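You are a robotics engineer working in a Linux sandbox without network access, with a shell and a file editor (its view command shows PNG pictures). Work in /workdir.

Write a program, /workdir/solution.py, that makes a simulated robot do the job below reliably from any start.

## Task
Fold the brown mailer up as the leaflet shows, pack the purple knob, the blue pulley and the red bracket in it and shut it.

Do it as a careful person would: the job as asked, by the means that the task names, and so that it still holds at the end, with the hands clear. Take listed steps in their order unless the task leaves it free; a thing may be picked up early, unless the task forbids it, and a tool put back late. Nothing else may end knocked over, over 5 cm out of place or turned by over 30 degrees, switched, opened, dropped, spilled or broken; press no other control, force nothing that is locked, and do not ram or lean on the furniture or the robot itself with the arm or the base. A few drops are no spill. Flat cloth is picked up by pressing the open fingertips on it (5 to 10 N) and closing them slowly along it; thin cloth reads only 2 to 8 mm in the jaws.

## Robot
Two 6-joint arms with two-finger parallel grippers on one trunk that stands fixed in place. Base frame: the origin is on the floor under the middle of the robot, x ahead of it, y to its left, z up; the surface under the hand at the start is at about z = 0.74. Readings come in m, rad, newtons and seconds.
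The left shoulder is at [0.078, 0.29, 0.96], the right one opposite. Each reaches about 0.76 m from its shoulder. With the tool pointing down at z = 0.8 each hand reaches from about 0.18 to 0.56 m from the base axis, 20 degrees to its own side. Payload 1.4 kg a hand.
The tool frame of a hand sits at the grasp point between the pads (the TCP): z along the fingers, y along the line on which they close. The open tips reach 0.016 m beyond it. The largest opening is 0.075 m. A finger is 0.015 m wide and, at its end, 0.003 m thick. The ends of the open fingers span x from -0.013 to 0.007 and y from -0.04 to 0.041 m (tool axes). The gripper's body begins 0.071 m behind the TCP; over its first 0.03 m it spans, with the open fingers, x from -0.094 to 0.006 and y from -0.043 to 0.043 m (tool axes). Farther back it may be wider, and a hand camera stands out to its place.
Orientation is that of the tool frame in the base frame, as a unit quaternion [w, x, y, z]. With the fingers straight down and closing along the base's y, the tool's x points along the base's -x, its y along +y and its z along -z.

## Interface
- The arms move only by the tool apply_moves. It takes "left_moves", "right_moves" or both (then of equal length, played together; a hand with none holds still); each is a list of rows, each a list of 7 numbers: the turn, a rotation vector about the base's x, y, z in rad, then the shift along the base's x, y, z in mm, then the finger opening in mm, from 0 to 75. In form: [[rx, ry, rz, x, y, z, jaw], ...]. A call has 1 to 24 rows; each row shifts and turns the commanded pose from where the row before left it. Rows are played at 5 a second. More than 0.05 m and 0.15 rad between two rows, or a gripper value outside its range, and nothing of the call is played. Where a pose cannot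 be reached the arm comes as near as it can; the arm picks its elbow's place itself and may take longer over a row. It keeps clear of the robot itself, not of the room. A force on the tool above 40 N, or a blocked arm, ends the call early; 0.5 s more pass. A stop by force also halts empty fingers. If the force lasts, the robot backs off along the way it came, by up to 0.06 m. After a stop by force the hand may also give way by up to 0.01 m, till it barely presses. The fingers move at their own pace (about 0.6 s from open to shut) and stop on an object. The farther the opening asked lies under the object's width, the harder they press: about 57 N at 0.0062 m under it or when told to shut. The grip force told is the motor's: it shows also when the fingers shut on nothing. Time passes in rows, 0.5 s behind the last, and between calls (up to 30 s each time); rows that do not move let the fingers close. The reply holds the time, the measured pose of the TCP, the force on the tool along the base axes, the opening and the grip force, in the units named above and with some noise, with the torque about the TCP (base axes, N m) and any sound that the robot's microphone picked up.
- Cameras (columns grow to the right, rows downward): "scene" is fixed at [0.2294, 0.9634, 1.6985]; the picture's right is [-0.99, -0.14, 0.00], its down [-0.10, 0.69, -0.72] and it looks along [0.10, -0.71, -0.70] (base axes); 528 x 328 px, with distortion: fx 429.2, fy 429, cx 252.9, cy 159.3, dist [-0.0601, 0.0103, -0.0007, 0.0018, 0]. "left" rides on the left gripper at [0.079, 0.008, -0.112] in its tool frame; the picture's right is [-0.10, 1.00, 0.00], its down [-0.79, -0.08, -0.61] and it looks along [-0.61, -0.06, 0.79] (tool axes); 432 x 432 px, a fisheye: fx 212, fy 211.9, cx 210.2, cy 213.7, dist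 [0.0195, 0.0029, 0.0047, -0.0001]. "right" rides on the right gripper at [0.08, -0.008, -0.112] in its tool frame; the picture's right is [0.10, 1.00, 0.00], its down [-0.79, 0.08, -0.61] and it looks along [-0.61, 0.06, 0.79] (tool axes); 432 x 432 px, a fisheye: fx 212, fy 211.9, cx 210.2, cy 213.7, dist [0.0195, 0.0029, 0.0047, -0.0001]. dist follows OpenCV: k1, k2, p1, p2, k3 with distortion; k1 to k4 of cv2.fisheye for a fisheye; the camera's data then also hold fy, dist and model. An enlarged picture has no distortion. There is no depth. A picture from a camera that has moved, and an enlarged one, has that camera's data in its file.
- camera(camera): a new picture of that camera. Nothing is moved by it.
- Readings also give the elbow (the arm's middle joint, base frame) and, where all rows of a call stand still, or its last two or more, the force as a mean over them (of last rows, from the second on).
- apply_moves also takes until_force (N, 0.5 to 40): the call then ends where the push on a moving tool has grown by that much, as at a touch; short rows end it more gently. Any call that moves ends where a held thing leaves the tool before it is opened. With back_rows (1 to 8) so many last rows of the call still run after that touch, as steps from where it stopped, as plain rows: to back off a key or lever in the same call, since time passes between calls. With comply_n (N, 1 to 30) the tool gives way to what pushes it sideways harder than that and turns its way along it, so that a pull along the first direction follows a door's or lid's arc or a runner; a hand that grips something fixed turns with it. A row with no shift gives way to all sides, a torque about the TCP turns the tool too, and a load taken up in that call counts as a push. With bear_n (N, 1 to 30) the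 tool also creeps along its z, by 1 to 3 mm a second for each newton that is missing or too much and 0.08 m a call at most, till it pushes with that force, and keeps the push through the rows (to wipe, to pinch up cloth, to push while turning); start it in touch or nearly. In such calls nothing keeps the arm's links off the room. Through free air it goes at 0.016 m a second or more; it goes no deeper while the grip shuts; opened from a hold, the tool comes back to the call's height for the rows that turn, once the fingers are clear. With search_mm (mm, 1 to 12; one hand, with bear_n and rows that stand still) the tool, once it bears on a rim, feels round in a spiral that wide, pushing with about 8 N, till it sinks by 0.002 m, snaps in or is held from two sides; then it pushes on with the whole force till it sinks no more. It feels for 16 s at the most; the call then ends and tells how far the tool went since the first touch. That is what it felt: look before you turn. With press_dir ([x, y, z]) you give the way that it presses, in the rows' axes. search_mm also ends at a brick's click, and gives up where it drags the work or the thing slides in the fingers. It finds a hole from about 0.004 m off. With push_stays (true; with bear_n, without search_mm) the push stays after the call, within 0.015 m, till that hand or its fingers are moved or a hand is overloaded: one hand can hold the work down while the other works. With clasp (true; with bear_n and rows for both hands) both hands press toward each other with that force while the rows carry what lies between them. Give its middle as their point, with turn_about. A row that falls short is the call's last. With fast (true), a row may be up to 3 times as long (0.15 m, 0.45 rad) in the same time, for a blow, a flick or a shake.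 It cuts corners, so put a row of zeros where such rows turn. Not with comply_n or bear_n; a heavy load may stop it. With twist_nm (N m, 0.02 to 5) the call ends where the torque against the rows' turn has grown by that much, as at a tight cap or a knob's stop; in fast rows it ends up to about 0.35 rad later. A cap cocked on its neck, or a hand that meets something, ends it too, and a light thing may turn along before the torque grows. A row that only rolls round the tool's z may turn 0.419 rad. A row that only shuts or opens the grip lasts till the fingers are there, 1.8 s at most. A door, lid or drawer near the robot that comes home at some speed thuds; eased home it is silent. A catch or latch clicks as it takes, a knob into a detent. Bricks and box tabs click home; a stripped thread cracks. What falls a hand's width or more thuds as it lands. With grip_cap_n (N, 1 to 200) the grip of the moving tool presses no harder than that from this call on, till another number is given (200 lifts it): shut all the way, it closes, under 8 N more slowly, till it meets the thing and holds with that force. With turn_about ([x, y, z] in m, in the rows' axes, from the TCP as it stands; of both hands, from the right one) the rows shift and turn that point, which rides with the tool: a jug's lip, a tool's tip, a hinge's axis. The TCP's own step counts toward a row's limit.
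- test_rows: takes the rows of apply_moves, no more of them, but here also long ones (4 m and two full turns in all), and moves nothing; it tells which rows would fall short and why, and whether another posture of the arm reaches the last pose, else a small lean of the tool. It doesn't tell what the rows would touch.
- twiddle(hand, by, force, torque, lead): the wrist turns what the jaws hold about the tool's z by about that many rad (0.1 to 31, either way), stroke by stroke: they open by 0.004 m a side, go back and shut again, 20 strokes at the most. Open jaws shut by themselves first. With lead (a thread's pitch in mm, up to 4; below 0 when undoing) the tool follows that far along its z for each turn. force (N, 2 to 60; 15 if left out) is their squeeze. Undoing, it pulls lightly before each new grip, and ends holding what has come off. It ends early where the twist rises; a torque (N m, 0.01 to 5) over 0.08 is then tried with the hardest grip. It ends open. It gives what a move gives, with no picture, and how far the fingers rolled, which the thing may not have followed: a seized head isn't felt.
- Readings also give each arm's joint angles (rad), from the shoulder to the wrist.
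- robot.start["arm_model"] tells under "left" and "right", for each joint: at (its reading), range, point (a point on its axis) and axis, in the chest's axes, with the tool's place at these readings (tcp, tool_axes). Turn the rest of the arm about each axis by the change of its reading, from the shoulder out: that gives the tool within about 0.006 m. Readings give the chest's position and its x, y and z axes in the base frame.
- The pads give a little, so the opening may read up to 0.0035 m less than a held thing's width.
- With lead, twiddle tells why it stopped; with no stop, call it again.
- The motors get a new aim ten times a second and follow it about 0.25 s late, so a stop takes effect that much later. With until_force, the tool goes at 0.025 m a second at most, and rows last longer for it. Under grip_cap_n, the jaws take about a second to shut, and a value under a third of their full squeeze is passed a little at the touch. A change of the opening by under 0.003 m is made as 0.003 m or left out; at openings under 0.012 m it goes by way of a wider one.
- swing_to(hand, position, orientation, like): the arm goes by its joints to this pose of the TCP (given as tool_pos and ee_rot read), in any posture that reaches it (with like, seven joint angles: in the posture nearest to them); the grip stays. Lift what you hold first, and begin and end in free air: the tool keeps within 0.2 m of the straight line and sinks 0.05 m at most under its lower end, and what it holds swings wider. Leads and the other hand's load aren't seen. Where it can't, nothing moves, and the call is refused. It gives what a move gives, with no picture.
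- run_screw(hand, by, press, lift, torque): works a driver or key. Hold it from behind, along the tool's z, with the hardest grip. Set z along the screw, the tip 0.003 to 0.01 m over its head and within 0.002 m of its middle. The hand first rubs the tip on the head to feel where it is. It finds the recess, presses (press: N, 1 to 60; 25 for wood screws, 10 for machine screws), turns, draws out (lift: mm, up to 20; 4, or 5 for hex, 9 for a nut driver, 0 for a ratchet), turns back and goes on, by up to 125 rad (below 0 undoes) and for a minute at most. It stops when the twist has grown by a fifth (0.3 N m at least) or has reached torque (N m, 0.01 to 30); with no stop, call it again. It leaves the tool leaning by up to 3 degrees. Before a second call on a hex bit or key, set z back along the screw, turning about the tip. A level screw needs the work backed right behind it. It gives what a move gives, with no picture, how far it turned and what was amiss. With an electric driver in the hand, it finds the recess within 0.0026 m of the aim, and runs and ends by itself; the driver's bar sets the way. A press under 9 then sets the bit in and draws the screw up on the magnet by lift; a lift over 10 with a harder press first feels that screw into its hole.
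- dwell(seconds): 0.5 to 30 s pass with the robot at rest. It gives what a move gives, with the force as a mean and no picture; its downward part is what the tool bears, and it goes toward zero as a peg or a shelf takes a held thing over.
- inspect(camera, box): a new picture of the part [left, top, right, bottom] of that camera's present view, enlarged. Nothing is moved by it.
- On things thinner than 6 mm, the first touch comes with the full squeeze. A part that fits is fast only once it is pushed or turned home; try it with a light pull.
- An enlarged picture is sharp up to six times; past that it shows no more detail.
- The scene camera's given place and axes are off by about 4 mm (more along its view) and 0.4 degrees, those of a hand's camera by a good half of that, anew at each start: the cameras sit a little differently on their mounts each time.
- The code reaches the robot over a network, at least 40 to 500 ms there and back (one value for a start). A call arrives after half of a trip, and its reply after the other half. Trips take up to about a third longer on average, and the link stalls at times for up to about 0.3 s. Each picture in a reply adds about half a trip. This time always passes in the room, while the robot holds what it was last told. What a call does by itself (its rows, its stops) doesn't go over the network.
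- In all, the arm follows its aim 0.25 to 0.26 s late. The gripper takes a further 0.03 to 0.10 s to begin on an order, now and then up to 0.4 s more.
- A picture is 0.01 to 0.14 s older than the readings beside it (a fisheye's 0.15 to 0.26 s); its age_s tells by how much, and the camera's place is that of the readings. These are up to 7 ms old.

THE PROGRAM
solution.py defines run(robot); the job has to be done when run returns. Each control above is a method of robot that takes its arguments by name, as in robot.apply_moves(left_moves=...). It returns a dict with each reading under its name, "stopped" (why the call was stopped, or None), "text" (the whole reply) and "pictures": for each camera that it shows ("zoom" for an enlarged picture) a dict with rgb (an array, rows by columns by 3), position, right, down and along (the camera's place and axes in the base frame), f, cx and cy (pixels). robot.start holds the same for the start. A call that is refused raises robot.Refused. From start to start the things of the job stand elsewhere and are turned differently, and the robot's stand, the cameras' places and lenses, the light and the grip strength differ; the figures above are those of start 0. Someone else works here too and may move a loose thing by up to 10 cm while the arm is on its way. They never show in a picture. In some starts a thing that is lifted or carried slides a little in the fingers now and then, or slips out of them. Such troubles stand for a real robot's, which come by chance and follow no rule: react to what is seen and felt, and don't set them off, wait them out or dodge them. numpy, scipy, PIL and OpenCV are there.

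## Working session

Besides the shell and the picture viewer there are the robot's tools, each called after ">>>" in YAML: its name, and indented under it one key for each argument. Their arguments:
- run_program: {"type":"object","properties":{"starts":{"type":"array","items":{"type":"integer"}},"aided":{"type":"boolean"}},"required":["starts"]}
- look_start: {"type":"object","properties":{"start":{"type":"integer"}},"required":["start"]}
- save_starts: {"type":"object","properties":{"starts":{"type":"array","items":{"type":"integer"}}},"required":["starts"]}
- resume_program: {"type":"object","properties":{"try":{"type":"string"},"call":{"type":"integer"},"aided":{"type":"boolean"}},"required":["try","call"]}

Start 0 reads:
t: 0.0
left_tool_pos: [0.3002, 0.1457, 1.0186]
left_ee_rot: [0.0, 0.001, 1.0, -0.004]
left_wrist_force: [-0.4, -0.3, -0.7]
left_moment: [0.01, 0.0, 0.01]
left_grip_width: 0.0751
left_grip_force: 0.1
left_joint angles: [0.494, 0.204, 0.0, 1.445, 1.489, 1.564, 0.494]
left_elbow: [0.1251, 0.265, 1.2192]
right_tool_pos: [0.3125, -0.1135, 0.9525]
right_ee_rot: [0.0, -0.002, 1.0, 0.006]
right_wrist_force: [0.5, -0.3, 0.6]
right_moment: [-0.03, 0.01, 0.0]
right_grip_width: 0.0751
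right_grip_force: 0.0
right_joint angles: [0.557, 0.297, 0.0, 1.592, 1.246, 1.56, 0.553]
right_elbow: [0.143, -0.249, 1.2119]
chest position: [0.0001, -0.0001, 0.9599]
chest axes: [[1.0, 0.0, 0.0], [0.0, 1.0, 0.0], [0.0, 0.0, 1.0]]
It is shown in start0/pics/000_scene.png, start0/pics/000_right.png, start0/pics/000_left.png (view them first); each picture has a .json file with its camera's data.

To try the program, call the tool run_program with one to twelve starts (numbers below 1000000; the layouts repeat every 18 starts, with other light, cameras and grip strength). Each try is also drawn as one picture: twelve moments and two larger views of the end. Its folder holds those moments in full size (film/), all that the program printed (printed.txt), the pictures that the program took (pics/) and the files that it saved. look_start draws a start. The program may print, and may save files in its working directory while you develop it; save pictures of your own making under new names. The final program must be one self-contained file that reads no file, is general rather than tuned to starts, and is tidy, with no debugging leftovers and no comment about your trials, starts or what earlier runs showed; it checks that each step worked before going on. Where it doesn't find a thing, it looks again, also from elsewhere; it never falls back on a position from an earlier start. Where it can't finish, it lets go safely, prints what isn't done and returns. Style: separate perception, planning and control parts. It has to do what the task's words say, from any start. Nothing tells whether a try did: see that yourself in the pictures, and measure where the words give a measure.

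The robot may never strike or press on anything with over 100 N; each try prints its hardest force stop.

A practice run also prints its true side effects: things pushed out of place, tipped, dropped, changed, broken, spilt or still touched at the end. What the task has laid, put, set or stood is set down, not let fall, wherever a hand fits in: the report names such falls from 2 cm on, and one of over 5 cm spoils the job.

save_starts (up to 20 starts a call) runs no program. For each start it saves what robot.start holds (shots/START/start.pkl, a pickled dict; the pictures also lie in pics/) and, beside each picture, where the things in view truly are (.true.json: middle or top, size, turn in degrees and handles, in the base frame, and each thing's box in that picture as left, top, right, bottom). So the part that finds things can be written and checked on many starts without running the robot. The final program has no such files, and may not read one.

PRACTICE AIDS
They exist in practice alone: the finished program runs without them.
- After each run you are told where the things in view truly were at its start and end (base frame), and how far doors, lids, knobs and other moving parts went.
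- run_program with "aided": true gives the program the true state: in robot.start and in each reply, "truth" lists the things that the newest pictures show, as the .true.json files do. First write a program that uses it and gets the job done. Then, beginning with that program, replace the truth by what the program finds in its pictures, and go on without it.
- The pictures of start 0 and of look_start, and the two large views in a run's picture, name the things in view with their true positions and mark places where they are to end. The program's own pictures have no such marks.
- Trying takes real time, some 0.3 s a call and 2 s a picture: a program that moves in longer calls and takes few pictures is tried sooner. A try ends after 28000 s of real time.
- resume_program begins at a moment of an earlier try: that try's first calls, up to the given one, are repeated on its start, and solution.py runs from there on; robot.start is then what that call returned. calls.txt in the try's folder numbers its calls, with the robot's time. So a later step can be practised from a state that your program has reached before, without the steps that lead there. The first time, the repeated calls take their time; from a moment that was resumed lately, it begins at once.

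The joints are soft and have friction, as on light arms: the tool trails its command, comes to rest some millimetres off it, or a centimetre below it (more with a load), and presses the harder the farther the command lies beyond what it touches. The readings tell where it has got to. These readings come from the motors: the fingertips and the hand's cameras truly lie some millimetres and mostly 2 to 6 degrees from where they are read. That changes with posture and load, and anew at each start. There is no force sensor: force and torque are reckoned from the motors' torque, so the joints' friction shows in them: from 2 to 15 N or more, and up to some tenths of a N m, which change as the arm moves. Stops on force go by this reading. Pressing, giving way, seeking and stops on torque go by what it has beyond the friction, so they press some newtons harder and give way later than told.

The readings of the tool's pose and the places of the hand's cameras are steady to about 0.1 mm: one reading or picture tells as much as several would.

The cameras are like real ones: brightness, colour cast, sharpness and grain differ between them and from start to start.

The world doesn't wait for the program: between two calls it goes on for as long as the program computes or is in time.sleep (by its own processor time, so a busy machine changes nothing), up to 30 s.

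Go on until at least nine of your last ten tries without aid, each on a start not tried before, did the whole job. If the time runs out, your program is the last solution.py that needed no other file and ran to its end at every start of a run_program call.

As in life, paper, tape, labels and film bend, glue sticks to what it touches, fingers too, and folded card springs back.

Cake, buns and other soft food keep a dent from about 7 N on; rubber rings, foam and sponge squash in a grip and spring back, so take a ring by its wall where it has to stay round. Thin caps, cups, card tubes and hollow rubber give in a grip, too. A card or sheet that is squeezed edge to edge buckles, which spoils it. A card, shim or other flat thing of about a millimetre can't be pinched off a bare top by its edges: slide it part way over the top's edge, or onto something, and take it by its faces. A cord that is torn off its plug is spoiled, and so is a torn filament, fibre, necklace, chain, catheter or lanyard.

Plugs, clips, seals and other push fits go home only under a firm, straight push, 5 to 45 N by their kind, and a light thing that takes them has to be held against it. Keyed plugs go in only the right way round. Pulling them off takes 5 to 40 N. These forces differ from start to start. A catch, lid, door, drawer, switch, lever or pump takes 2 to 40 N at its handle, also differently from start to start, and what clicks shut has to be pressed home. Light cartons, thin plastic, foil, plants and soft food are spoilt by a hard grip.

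```bash
cd /workdir; ls -laR . | head -50; nproc; free -g; python3 -V; python3 -c "import cv2, numpy, scipy; print(cv2.__version__, numpy.__version__, scipy.__version__)"; cat start0/pics/*.json
```

```text
.:
total 16
drwxr-xr-x  4 agent agent 4096 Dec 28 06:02 .
drwxr-xr-x 22 root  root  4096 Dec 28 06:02 ..
drwxr-xr-x  2 agent agent 4096 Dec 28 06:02 pics
drwxr-xr-x  3 agent agent 4096 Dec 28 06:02 start0

./pics:
total 8
drwxr-xr-x 2 agent agent 4096 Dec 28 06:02 .
drwxr-xr-x 4 agent agent 4096 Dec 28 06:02 ..

./start0:
total 12
drwxr-xr-x 3 agent agent 4096 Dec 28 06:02 .
drwxr-xr-x 4 agent agent 4096 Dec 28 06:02 ..
drwxr-xr-x 2 agent agent 4096 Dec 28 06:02 pics

./start0/pics:
total 780
drwxr-xr-x 2 agent agent   4096 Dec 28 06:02 .
drwxr-xr-x 3 agent agent   4096 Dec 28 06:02 ..
-rw-r--r-- 1 agent agent    275 Jan  1  1970 000_left.json
-rw-r--r-- 1 agent agent 263917 Jan  1  1970 000_left.png
-rw-r--r-- 1 agent agent    274 Jan  1  1970 000_right.json
-rw-r--r-- 1 agent agent 252913 Jan  1  1970 000_right.png
-rw-r--r-- 1 agent agent    278 Jan  1  1970 000_scene.json
-rw-r--r-- 1 agent agent 256348 Jan  1  1970 000_scene.png
2
               total        used        free      shared  buff/cache   available
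Mem:               3           0           3           0           0           3
Swap:              0           0           0
Python 3.13.15
4.12.0 2.3.5 1.16.1
{"position": [0.2206, 0.1543, 1.1306], "right": [0.0978, 0.9952, -0.0087], "down": [0.787, -0.0721, 0.6127], "along": [0.6091, -0.0667, -0.7903], "f": 212.0, "cx": 210.2, "cy": 213.7, "fy": 211.9, "dist": [0.0195, 0.0029, 0.0047, -0.0001], "model": "fisheye", "age_s": 0.165}{"position": [0.233, -0.1232, 1.0648], "right": [-0.1021, 0.9948, 0.0115], "down": [0.7864, 0.0737, 0.6133], "along": [0.6092, 0.0717, -0.7898], "f": 212.0, "cx": 210.2, "cy": 213.7, "fy": 211.9, "dist": [0.0195, 0.0029, 0.0047, -0.0001], "model": "fisheye", "age_s": 0.228}{"position": [0.2294, 0.9634, 1.6985], "right": [-0.9898, -0.1425, 0.0], "down": [-0.0991, 0.6883, -0.7186], "along": [0.1024, -0.7113, -0.6954], "f": 429.2, "cx": 252.9, "cy": 159.3, "fy": 429.0, "dist": [-0.0601, 0.0103, -0.0007, 0.0018, 0], "model": "radial", "age_s": 0.034}
```

View /workdir/start0/pics/000_scene.png

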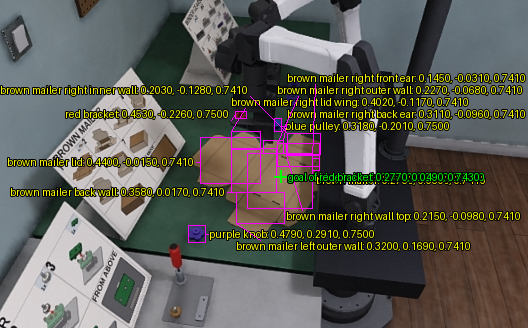

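View /workdir/start0/pics/000_right.png

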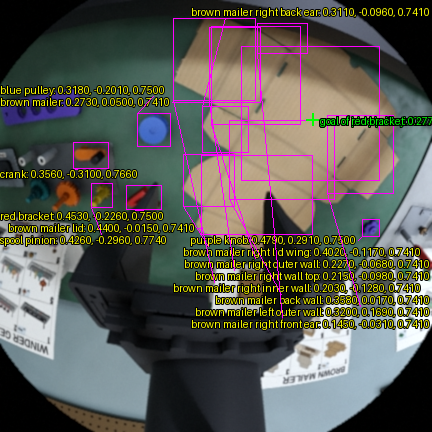

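View /workdir/start0/pics/000_left.png

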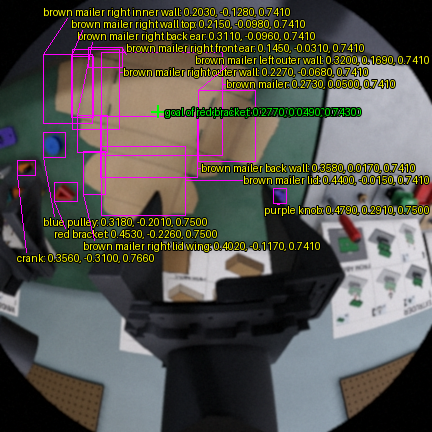

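>>> save_starts:
  starts: [0,1,2,3,4,5,6,7,8,9,10,11,12,13,14,15,16,17]

```text
shots/0: start.pkl, pics/000_scene.true.json, pics/000_right.true.json, pics/000_left.true.json
shots/1: start.pkl, pics/000_scene.true.json, pics/000_right.true.json, pics/000_left.true.json
shots/2: start.pkl, pics/000_scene.true.json, pics/000_right.true.json, pics/000_left.true.json
shots/3: start.pkl, pics/000_scene.true.json, pics/000_right.true.json, pics/000_left.true.json
shots/4: start.pkl, pics/000_scene.true.json, pics/000_right.true.json, pics/000_left.true.json
shots/5: start.pkl, pics/000_scene.true.json, pics/000_right.true.json, pics/000_left.true.json
shots/6: start.pkl, pics/000_scene.true.json, pics/000_right.true.json, pics/000_left.true.json
shots/7: start.pkl, pics/000_scene.true.json, pics/000_right.true.json, pics/000_left.true.json
shots/8: start.pkl, pics/000_scene.true.json, pics/000_right.true.json, pics/000_left.true.json
shots/9: start.pkl, pics/000_scene.true.json, pics/000_right.true.json, pics/000_left.true.json
shots/10: start.pkl, pics/000_scene.true.json, pics/000_right.true.json, pics/000_left.true.json
shots/11: start.pkl, pics/000_scene.true.json, pics/000_right.true.json, pics/000_left.true.json
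shots/12: start.pkl, pics/000_scene.true.json, pics/000_right.true.json, pics/000_left.true.json
shots/13: start.pkl, pics/000_scene.true.json, pics/000_right.true.json, pics/000_left.true.json
shots/14: start.pkl, pics/000_scene.true.json, pics/000_right.true.json, pics/000_left.true.json
shots/15: start.pkl, pics/000_scene.true.json, pics/000_right.true.json, pics/000_left.true.json
shots/16: start.pkl, pics/000_scene.true.json, pics/000_right.true.json, pics/000_left.true.json
shots/17: start.pkl, pics/000_scene.true.json, pics/000_right.true.json, pics/000_left.true.json
```

```bash
cd /workdir; ls -R shots/0; cat shots/0/pics/000_scene.true.json; echo; python3 -c "
import pickle
d=pickle.load(open('shots/0/start.pkl','rb'))
for k,v in d.items():
    if k=='pictures':
        for c,p in v.items(): print(c,{a:(b if a!='rgb' else b.shape) for a,b in p.items()})
    else: print(k,v)
"
```

```text
shots/0:
pics
start.pkl

shots/0/pics:
000_left.json
000_left.png
000_left.true.json
000_right.json
000_right.png
000_right.true.json
000_scene.json
000_scene.png
000_scene.true.json
{"time_s": 0.0, "things": [{"name": "brown mailer", "centre": [0.273, 0.05, 0.741], "size": [0.196, 0.123, 0.003], "yaw": -111.0, "tilt": 0, "foot_top_z": [0.74, 0.743], "box": [247, 153, 312, 208]}, {"name": "purple knob", "centre": [0.479, 0.291, 0.75], "size": [0.044, 0.046, 0.02], "yaw": 9.0, "tilt": 0, "foot_top_z": [0.74, 0.76], "box": [188, 225, 205, 242]}, {"name": "brown mailer inside", "top": [0.277, 0.049, 0.743], "size": [0.152, 0.096], "yaw": -111.0}, {"name": "blue pulley", "centre": [0.318, -0.201, 0.75], "size": [0.042, 0.042, 0.02], "yaw": -165.0, "tilt": 0, "foot_top_z": [0.74, 0.759], "box": [274, 118, 281, 131]}, {"name": "red bracket", "centre": [0.453, -0.226, 0.75], "size":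 [0.044, 0.044, 0.02], "yaw": -50.0, "tilt": 0, "foot_top_z": [0.74, 0.76], "box": [235, 111, 246, 118]}, {"name": "brown mailer right back ear", "centre": [0.311, -0.096, 0.741], "handles": [[0.3, -0.115, 0.741]], "moves": "turns", "axis": [-0.93, 0.37, 0.0], "pivot": [0.323, -0.071, 0.741], "now": 0.0, "shut_open": [90.0, 0.0], "box": [263, 140, 283, 153]}, {"name": "brown mailer right lid wing", "centre": [0.402, -0.117, 0.741], "handles": [[0.407, -0.14, 0.741]], "moves": "turns", "axis": [-0.93, 0.37, 0.0], "pivot": [0.407, -0.096, 0.741], "now": 0.0, "shut_open": [90.0, 0.0], "box": [231, 131, 260, 149]}, {"name": "brown mailer right outer wall", "centre": [0.227, -0.068, 0.741], "moves": "turns", "axis": [-0.93, 0.37, 0.0], "pivot": [0.237, -0.041, 0.741], "now": 0.0, "shut_open": [90.0, 0.0], "box": [277, 143, 319, 166]}, {"name": "brown mailer right wall top", "centre": [0.215, -0.098, 0.741], "moves": "turns", "axis": [-0.93, 0.37, 0.0], "pivot": [0.216, -0.095, 0.741], "now": 0.0, "shut_open": [90.0, 0.0], "box": [286, 143, 319, 155]}, {"name": "brown mailer right inner wall", "centre": [0.203, -0.128, 0.741], "handles": [[0.195, -0.147, 0.741]], "moves": "turns", "axis": [-0.93, 0.37, 0.0], "pivot": [0.213, -0.101, 0.741], "now": 0.0, "shut_open": [90.0, 0.0], "box": [287, 133, 320, 154]}, {"name": "brown mailer back wall", "centre": [0.358, 0.017, 0.741], "moves": "turns", "axis": [-0.37, -0.93, 0.0], "pivot": [0.33, 0.028, 0.741], "now": -0.0, "shut_open": [90.0, 0.0], "box": [231, 148, 276, 192]}, {"name": "brown mailer lid", "centre": [0.44, -0.015, 0.741], "moves": "turns", "axis": [-0.37, -0.93, 0.0], "pivot": [0.384, 0.007, 0.741], "now": -0.0, "shut_open": [90.0, 0.0], "box": [200, 137, 260, 183]}, {"name": "crank", "centre": [0.356, -0.31, 0.766], "size":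 [0.06, 0.02, 0.046], "yaw": 90.0, "tilt": 0, "foot_top_z": [0.743, 0.789]}, {"name": "brown mailer left outer wall", "centre": [0.32, 0.169, 0.741], "moves": "turns", "axis": [0.93, -0.37, 0.0], "pivot": [0.309, 0.142, 0.741], "now": 0.0, "shut_open": [90.0, 0.0], "box": [236, 192, 284, 223]}, {"name": "spool pinion", "centre": [0.426, -0.296, 0.774], "size": [0.027, 0.027, 0.061], "yaw": -90.0, "tilt": 0, "foot_top_z": [0.744, 0.805]}, {"name": "brown mailer right front ear", "centre": [0.145, -0.031, 0.741], "handles": [[0.141, -0.053, 0.741]], "moves": "turns", "axis": [-0.93, 0.37, 0.0], "pivot": [0.154, -0.005, 0.741], "now": -0.0, "shut_open": [90.0, 0.0], "box": [312, 158, 319, 170]}]}
stopped None
text t: 0.0
left_tool_pos: [0.3002, 0.1457, 1.0186]
left_ee_rot: [0.0, 0.001, 1.0, -0.004]
left_wrist_force: [-0.4, -0.3, -0.7]
left_moment: [0.01, 0.0, 0.01]
left_grip_width: 0.0751
left_grip_force: 0.1
left_joint angles: [0.494, 0.204, 0.0, 1.445, 1.489, 1.564, 0.494]
left_elbow: [0.1251, 0.265, 1.2192]
right_tool_pos: [0.3125, -0.1135, 0.9525]
right_ee_rot: [0.0, -0.002, 1.0, 0.006]
right_wrist_force: [0.5, -0.3, 0.6]
right_moment: [-0.03, 0.01, 0.0]
right_grip_width: 0.0751
right_grip_force: 0.0
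right_joint angles: [0.557, 0.297, 0.0, 1.592, 1.246, 1.56, 0.553]
right_elbow: [0.143, -0.249, 1.2119]
chest position: [0.0001, -0.0001, 0.9599]
chest axes: [[1.0, 0.0, 0.0], [0.0, 1.0, 0.0], [0.0, 0.0, 1.0]]
t 0.0
left_tool_pos [0.3002, 0.1457, 1.0186]
left_ee_rot [0.0, 0.001, 1.0, -0.004]
left_wrist_force [-0.4, -0.3, -0.7]
left_moment [0.01, 0.0, 0.01]
left_grip_width 0.0751
left_grip_force 0.1
left_joint angles [0.494, 0.204, 0.0, 1.445, 1.489, 1.564, 0.494]
left_elbow [0.1251, 0.265, 1.2192]
right_tool_pos [0.3125, -0.1135, 0.9525]
right_ee_rot [0.0, -0.002, 1.0, 0.006]
right_wrist_force [0.5, -0.3, 0.6]
right_moment [-0.03, 0.01, 0.0]
right_grip_width 0.0751
right_grip_force 0.0
right_joint angles [0.557, 0.297, 0.0, 1.592, 1.246, 1.56, 0.553]
right_elbow [0.143, -0.249, 1.2119]
chest position [0.0001, -0.0001, 0.9599]
chest axes [[1.0, 0.0, 0.0], [0.0, 1.0, 0.0], [0.0, 0.0, 1.0]]
scene {'position': array([0.2294, 0.9634, 1.6985]), 'right': array([-0.9898, -0.1425,  0.    ]), 'down': array([-0.0991,  0.6883, -0.7186]), 'along': array([ 0.1024, -0.7113, -0.6954]), 'f': 429.2, 'cx': 252.9, 'cy': 159.3, 'fy': 429.0, 'dist': array([-0.0601,  0.0103, -0.0007,  0.0018,  0.    ]), 'model': 'radial', 'age_s': 0.034, 'rgb': (328, 528, 3)}
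right {'position': array([ 0.233 , -0.1232,  1.0648]), 'right': array([-0.1021,  0.9948,  0.0115]), 'down': array([0.7864, 0.0737, 0.6133]), 'along': array([ 0.6092,  0.0717, -0.7898]), 'f': 212.0, 'cx': 210.2, 'cy': 213.7, 'fy': 211.9, 'dist': array([ 0.0195,  0.0029,  0.0047, -0.0001]), 'model': 'fisheye', 'age_s': 0.228, 'rgb': (432, 432, 3)}
left {'position': array([0.2206, 0.1543, 1.1306]), 'right': array([ 0.0978,  0.9952, -0.0087]), 'down': array([ 0.787 , -0.0721,  0.6127]), 'along': array([ 0.6091, -0.0667, -0.7903]), 'f': 212.0, 'cx': 210.2, 'cy': 213.7, 'fy': 211.9, 'dist': array([ 0.0195,  0.0029,  0.0047, -0.0001]), 'model': 'fisheye', 'age_s': 0.165, 'rgb': (432, 432, 3)}
arm_model {'left': {'at': [0.4941, 0.2042, 0.00017, 1.44548, 1.48824, 1.56294, 0.49323], 'range': [[-2.58309, 3.01942], [-1.53589, 2.05949], [0.0, 0.0], [0.03491, 3.05433], [-1.53589, 1.53589], [0.03491, 3.10669], [-2.05949, 2.05949]], 'point': [[0.06, 0.3, -0.0409], [0.0776, 0.2905, 0.0], [0.0776, 0.2905, 0.0], [0.1247, 0.2651, 0.2585], [0.3439, 0.147, 0.299], [0.379, 0.1282, 0.2251], [0.3442, 0.1466, 0.1897]], 'axis': [[0.0, 0.0, -1.0], [0.4742, 0.8804, 0.0], [0.0, 0.0, 0.0], [0.4742, 0.8804, 0.0], [0.4742, 0.8804, 0.0], [0.8804, -0.4742, 0.0036], [0.0005, 0.0086, 1.0]], 'slides': [False, False, False, False, False, False, False], 'tcp': [0.3001, 0.1455, 0.0587], 'tool_axes': [[-1.0, 0.0009, 0.0005], [0.0009, 1.0, -0.0086], [-0.0005, -0.0086, -1.0]]}, 'right': {'at': [0.55676, 0.2974, 0.0, 1.59122, 1.24651, 1.56085, 0.55275], 'range': [[-2.58309, 3.01942], [-1.53589, 2.05949], [0.0, 0.0], [0.03491, 3.05433], [-1.53589, 1.53589], [0.03491, 3.10669], [-2.05949, 2.05949]], 'point': [[0.06, -0.3, -0.0409], [0.077, -0.2894, 0.0], [0.077, -0.2894, 0.0], [0.1427, -0.2485, 0.2524], [0.3561, -0.1156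, 0.2328], [0.3901, -0.0945, 0.1591], [0.3566, -0.115, 0.1235]], 'axis': [[0.0, 0.0, 1.0], [-0.5285, 0.8489, 0.0], [0.0, 0.0, 0.0], [-0.5285, 0.8489, 0.0], [-0.5285, 0.8489, 0.0], [-0.8489, -0.5285, -0.0064], [0.0002, 0.0119, -0.9999]], 'slides': [False, False, False, False, False, False, False], 'tcp': [0.3126, -0.1136, -0.0075], 'tool_axes': [[-1.0, -0.0042, -0.0002], [-0.0042, 0.9999, 0.0119], [0.0002, 0.0119, -0.9999]]}}
```

```bash
cd /workdir; mkdir -p dev view; cat > dev/montage.py <<'EOF'
import sys, pickle, cv2, numpy as np
def grid(ims, cols):
    h=max(i.shape[0] for i in ims); w=max(i.shape[1] for i in ims)
    rows=(len(ims)+cols-1)//cols
    out=np.zeros((rows*h,cols*w,3),np.uint8)
    for k,i in enumerate(ims):
        out[(k//cols)*h:(k//cols)*h+i.shape[0],(k%cols)*w:(k%cols)*w+i.shape[1]]=i
    return out
if __name__=='__main__':
    for cam in ['scene','left','right']:
        for part in range(2):
            ims=[]
            for s in range(part*9,part*9+9):
                d=pickle.load(open(f'shots/{s}/start.pkl','rb'))
                im=d['pictures'][cam]['rgb'][:,:,::-1].copy()
                cv2.putText(im,str(s),(5,20),0,0.7,(0,255,255),2)
                ims.append(im)
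            cv2.imwrite(f'view/{cam}{part}.png',grid(ims,3))
EOF
python3 dev/montage.py
python3 - <<'EOF'
import json
for s in range(18):
    T={}
    for c in ['scene','left','right']:
        for t in json.load(open(f'shots/{s}/pics/000_{c}.true.json'))['things']:
            T[t['name']]=t
    print('---',s)
    for n,t in T.items():
        if 'moves' in t: continue
        print('  ',n,t.get('centre',t.get('top')),t.get('size'),t.get('yaw'))
EOF
```

```text
--- 0
   brown mailer [0.273, 0.05, 0.741] [0.196, 0.123, 0.003] -111.0
   purple knob [0.479, 0.291, 0.75] [0.044, 0.046, 0.02] 9.0
   brown mailer inside [0.277, 0.049, 0.743] [0.152, 0.096] -111.0
   blue pulley [0.318, -0.201, 0.75] [0.042, 0.042, 0.02] -165.0
   red bracket [0.453, -0.226, 0.75] [0.044, 0.044, 0.02] -50.0
   crank [0.356, -0.31, 0.766] [0.06, 0.02, 0.046] 90.0
   spool pinion [0.426, -0.296, 0.774] [0.027, 0.027, 0.061] -90.0
--- 1
   brown mailer [0.35, -0.034, 0.741] [0.196, 0.123, 0.003] -103.0
   purple knob [0.526, 0.186, 0.75] [0.044, 0.046, 0.02] -100.0
   brown mailer inside [0.354, -0.035, 0.743] [0.152, 0.096] -103.0
   blue pulley [0.433, -0.296, 0.75] [0.042, 0.042, 0.02] -69.0
   red bracket [0.284, -0.303, 0.75] [0.044, 0.044, 0.02] 160.0
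   crank [0.356, -0.41, 0.766] [0.06, 0.02, 0.046] 90.0
   spool pinion [0.426, -0.396, 0.774] [0.027, 0.027, 0.061] -90.0
--- 2
   brown mailer [0.334, -0.041, 0.741] [0.196, 0.123, 0.003] -107.0
   purple knob [0.512, 0.137, 0.75] [0.044, 0.046, 0.02] -25.0
   brown mailer inside [0.337, -0.042, 0.743] [0.152, 0.096] -107.0
   blue pulley [0.494, -0.355, 0.75] [0.042, 0.042, 0.02] 173.0
   red bracket [0.346, -0.38, 0.75] [0.044, 0.044, 0.02] 149.0
--- 3
   brown mailer [0.389, 0.052, 0.741] [0.196, 0.123, 0.003] -107.0
   purple knob [0.637, 0.262, 0.75] [0.044, 0.046, 0.02] 110.0
   brown mailer inside [0.393, 0.051, 0.743] [0.152, 0.096] -107.0
   blue pulley [0.462, -0.197, 0.75] [0.042, 0.042, 0.02] -128.0
   red bracket [0.375, -0.237, 0.75] [0.044, 0.044, 0.02] -28.0
--- 4
   brown mailer [0.32, -0.01, 0.741] [0.196, 0.123, 0.003] -71.0
   purple knob [0.521, 0.238, 0.75] [0.044, 0.046, 0.02] -118.0
   brown mailer inside [0.324, -0.009, 0.743] [0.152, 0.096] -71.0
   blue pulley [0.534, -0.234, 0.75] [0.042, 0.042, 0.02] 15.0
   red bracket [0.287, -0.295, 0.75] [0.044, 0.044, 0.02] 56.0
   crank [0.356, -0.36, 0.766] [0.06, 0.02, 0.046] 90.0
   spool pinion [0.426, -0.346, 0.774] [0.027, 0.027, 0.061] -90.0
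--- 5
   brown mailer [0.279, -0.103, 0.741] [0.196, 0.123, 0.003] -83.0
   purple knob [0.529, 0.101, 0.75] [0.044, 0.046, 0.02] -85.0
   brown mailer inside [0.283, -0.102, 0.743] [0.152, 0.096] -83.0
   blue pulley [0.413, -0.35, 0.75] [0.042, 0.042, 0.02] 91.0
   red bracket [0.512, -0.269, 0.75] [0.044, 0.044, 0.02] 156.0
--- 6
   brown mailer [0.303, 0.069, 0.741] [0.196, 0.123, 0.003] -89.0
   purple knob [0.469, 0.276, 0.75] [0.044, 0.046, 0.02] -79.0
   brown mailer inside [0.307, 0.069, 0.743] [0.152, 0.096] -89.0
   blue pulley [0.396, -0.212, 0.75] [0.042, 0.042, 0.02] -71.0
   red bracket [0.497, -0.188, 0.75] [0.044, 0.044, 0.02] -152.0
--- 7
   brown mailer [0.306, -0.01, 0.741] [0.196, 0.123, 0.003] -116.0
   purple knob [0.511, 0.165, 0.75] [0.044, 0.046, 0.02] 126.0
   brown mailer inside [0.31, -0.012, 0.743] [0.152, 0.096] -116.0
   blue pulley [0.425, -0.283, 0.75] [0.042, 0.042, 0.02] 157.0
   red bracket [0.344, -0.264, 0.75] [0.044, 0.044, 0.02] -168.0
   spool pinion [0.426, -0.396, 0.774] [0.027, 0.027, 0.061] -90.0
   crank [0.356, -0.41, 0.766] [0.06, 0.02, 0.046] 90.0
   crank gear [0.426, -0.466, 0.783] [0.052, 0.052, 0.079] -90.0
--- 8
   brown mailer [0.262, -0.045, 0.741] [0.196, 0.123, 0.003] -78.0
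   purple knob [0.536, 0.225, 0.75] [0.044, 0.046, 0.02] -166.0
   brown mailer inside [0.266, -0.044, 0.743] [0.152, 0.096] -78.0
   blue pulley [0.521, -0.147, 0.75] [0.042, 0.042, 0.02] -118.0
   red bracket [0.489, -0.226, 0.75] [0.044, 0.044, 0.02] -36.0
   crank [0.356, -0.36, 0.766] [0.06, 0.02, 0.046] 90.0
   spool pinion [0.426, -0.346, 0.774] [0.027, 0.027, 0.061] -90.0
--- 9
   brown mailer [0.329, 0.055, 0.741] [0.196, 0.123, 0.003] -113.0
   purple knob [0.509, 0.237, 0.75] [0.044, 0.046, 0.02] 167.0
   brown mailer inside [0.333, 0.053, 0.743] [0.152, 0.096] -113.0
   blue pulley [0.555, -0.232, 0.75] [0.042, 0.042, 0.02] -51.0
   red bracket [0.389, -0.203, 0.75] [0.044, 0.044, 0.02] 54.0
   bearing plate [0.32, -0.42, 0.744] [0.188, 0.044, 0.009] -90.0
   spacer tube [0.406, -0.4, 0.763] [0.016, 0.016, 0.04] -90.0
   double gear [0.476, -0.448, 0.774] [0.052, 0.052, 0.061] -90.0
--- 10
   brown mailer [0.277, 0.174, 0.741] [0.196, 0.123, 0.003] -85.0
   purple knob [0.406, 0.378, 0.75] [0.044, 0.046, 0.02] -165.0
   brown mailer inside [0.281, 0.174, 0.743] [0.152, 0.096] -85.0
   blue pulley [0.563, -0.015, 0.75] [0.042, 0.042, 0.02] 131.0
   red bracket [0.371, -0.174, 0.75] [0.044, 0.044, 0.02] 1.0
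   crank [0.356, -0.26, 0.766] [0.06, 0.02, 0.046] 90.0
--- 11
   brown mailer [0.253, -0.044, 0.741] [0.196, 0.123, 0.003] -98.0
   purple knob [0.511, 0.213, 0.75] [0.044, 0.046, 0.02] 32.0
   brown mailer inside [0.257, -0.045, 0.743] [0.152, 0.096] -98.0
   blue pulley [0.536, -0.252, 0.75] [0.042, 0.042, 0.02] -135.0
   red bracket [0.425, -0.301, 0.75] [0.044, 0.044, 0.02] -179.0
   bearing plate [0.27, -0.52, 0.744] [0.188, 0.044, 0.009] -90.0
   spacer tube [0.356, -0.552, 0.763] [0.016, 0.016, 0.04] -90.0
   crank [0.356, -0.41, 0.766] [0.06, 0.02, 0.046] 90.0
--- 12
   brown mailer [0.355, -0.009, 0.741] [0.196, 0.123, 0.003] -53.0
   purple knob [0.619, 0.214, 0.75] [0.044, 0.046, 0.02] -129.0
   brown mailer inside [0.358, -0.007, 0.743] [0.152, 0.096] -53.0
   blue pulley [0.28, -0.224, 0.75] [0.042, 0.042, 0.02] 66.0
   red bracket [0.534, -0.237, 0.75] [0.044, 0.044, 0.02] -96.0
   crank [0.356, -0.36, 0.766] [0.06, 0.02, 0.046] 90.0
--- 13
   brown mailer [0.369, -0.002, 0.741] [0.196, 0.123, 0.003] -97.0
   purple knob [0.638, 0.151, 0.75] [0.044, 0.046, 0.02] -125.0
   brown mailer inside [0.373, -0.003, 0.743] [0.152, 0.096] -97.0
   blue pulley [0.572, -0.274, 0.75] [0.042, 0.042, 0.02] 41.0
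   red bracket [0.464, -0.272, 0.75] [0.044, 0.044, 0.02] 70.0
   bearing plate [0.37, -0.47, 0.744] [0.188, 0.044, 0.009] -90.0
   spacer tube [0.456, -0.45, 0.763] [0.016, 0.016, 0.04] -90.0
--- 14
   brown mailer [0.327, 0.101, 0.741] [0.196, 0.123, 0.003] -98.0
   purple knob [0.488, 0.296, 0.75] [0.044, 0.046, 0.02] -76.0
   brown mailer inside [0.331, 0.101, 0.743] [0.152, 0.096] -98.0
   blue pulley [0.379, -0.214, 0.75] [0.042, 0.042, 0.02] 84.0
   red bracket [0.459, -0.208, 0.75] [0.044, 0.044, 0.02] 30.0
--- 15
   brown mailer [0.252, 0.252, 0.741] [0.196, 0.123, 0.003] -72.0
   purple knob [0.203, 0.532, 0.75] [0.044, 0.046, 0.02] 65.0
   brown mailer inside [0.256, 0.253, 0.743] [0.152, 0.096] -72.0
   blue pulley [0.42, 0.09, 0.75] [0.042, 0.042, 0.02] 65.0
   red bracket [0.35, -0.079, 0.75] [0.044, 0.044, 0.02] 15.0
   mailer leaflet [0.479, 0.54, 0.873] [0.42, 0.193, 0.265] -28.0
--- 16
   brown mailer [0.286, 0.096, 0.741] [0.196, 0.123, 0.003] -111.0
   purple knob [0.506, 0.277, 0.75] [0.044, 0.046, 0.02] 40.0
   brown mailer inside [0.289, 0.095, 0.743] [0.152, 0.096] -111.0
   blue pulley [0.436, -0.224, 0.75] [0.042, 0.042, 0.02] -147.0
   red bracket [0.216, -0.187, 0.75] [0.044, 0.044, 0.02] -112.0
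--- 17
   brown mailer [0.374, -0.089, 0.741] [0.196, 0.123, 0.003] -88.0
   purple knob [0.559, 0.2, 0.75] [0.044, 0.046, 0.02] -150.0
   brown mailer inside [0.378, -0.089, 0.743] [0.152, 0.096] -88.0
   blue pulley [0.263, -0.311, 0.75] [0.042, 0.042, 0.02] 73.0
   red bracket [0.521, -0.28, 0.75] [0.044, 0.044, 0.02] 109.0
```

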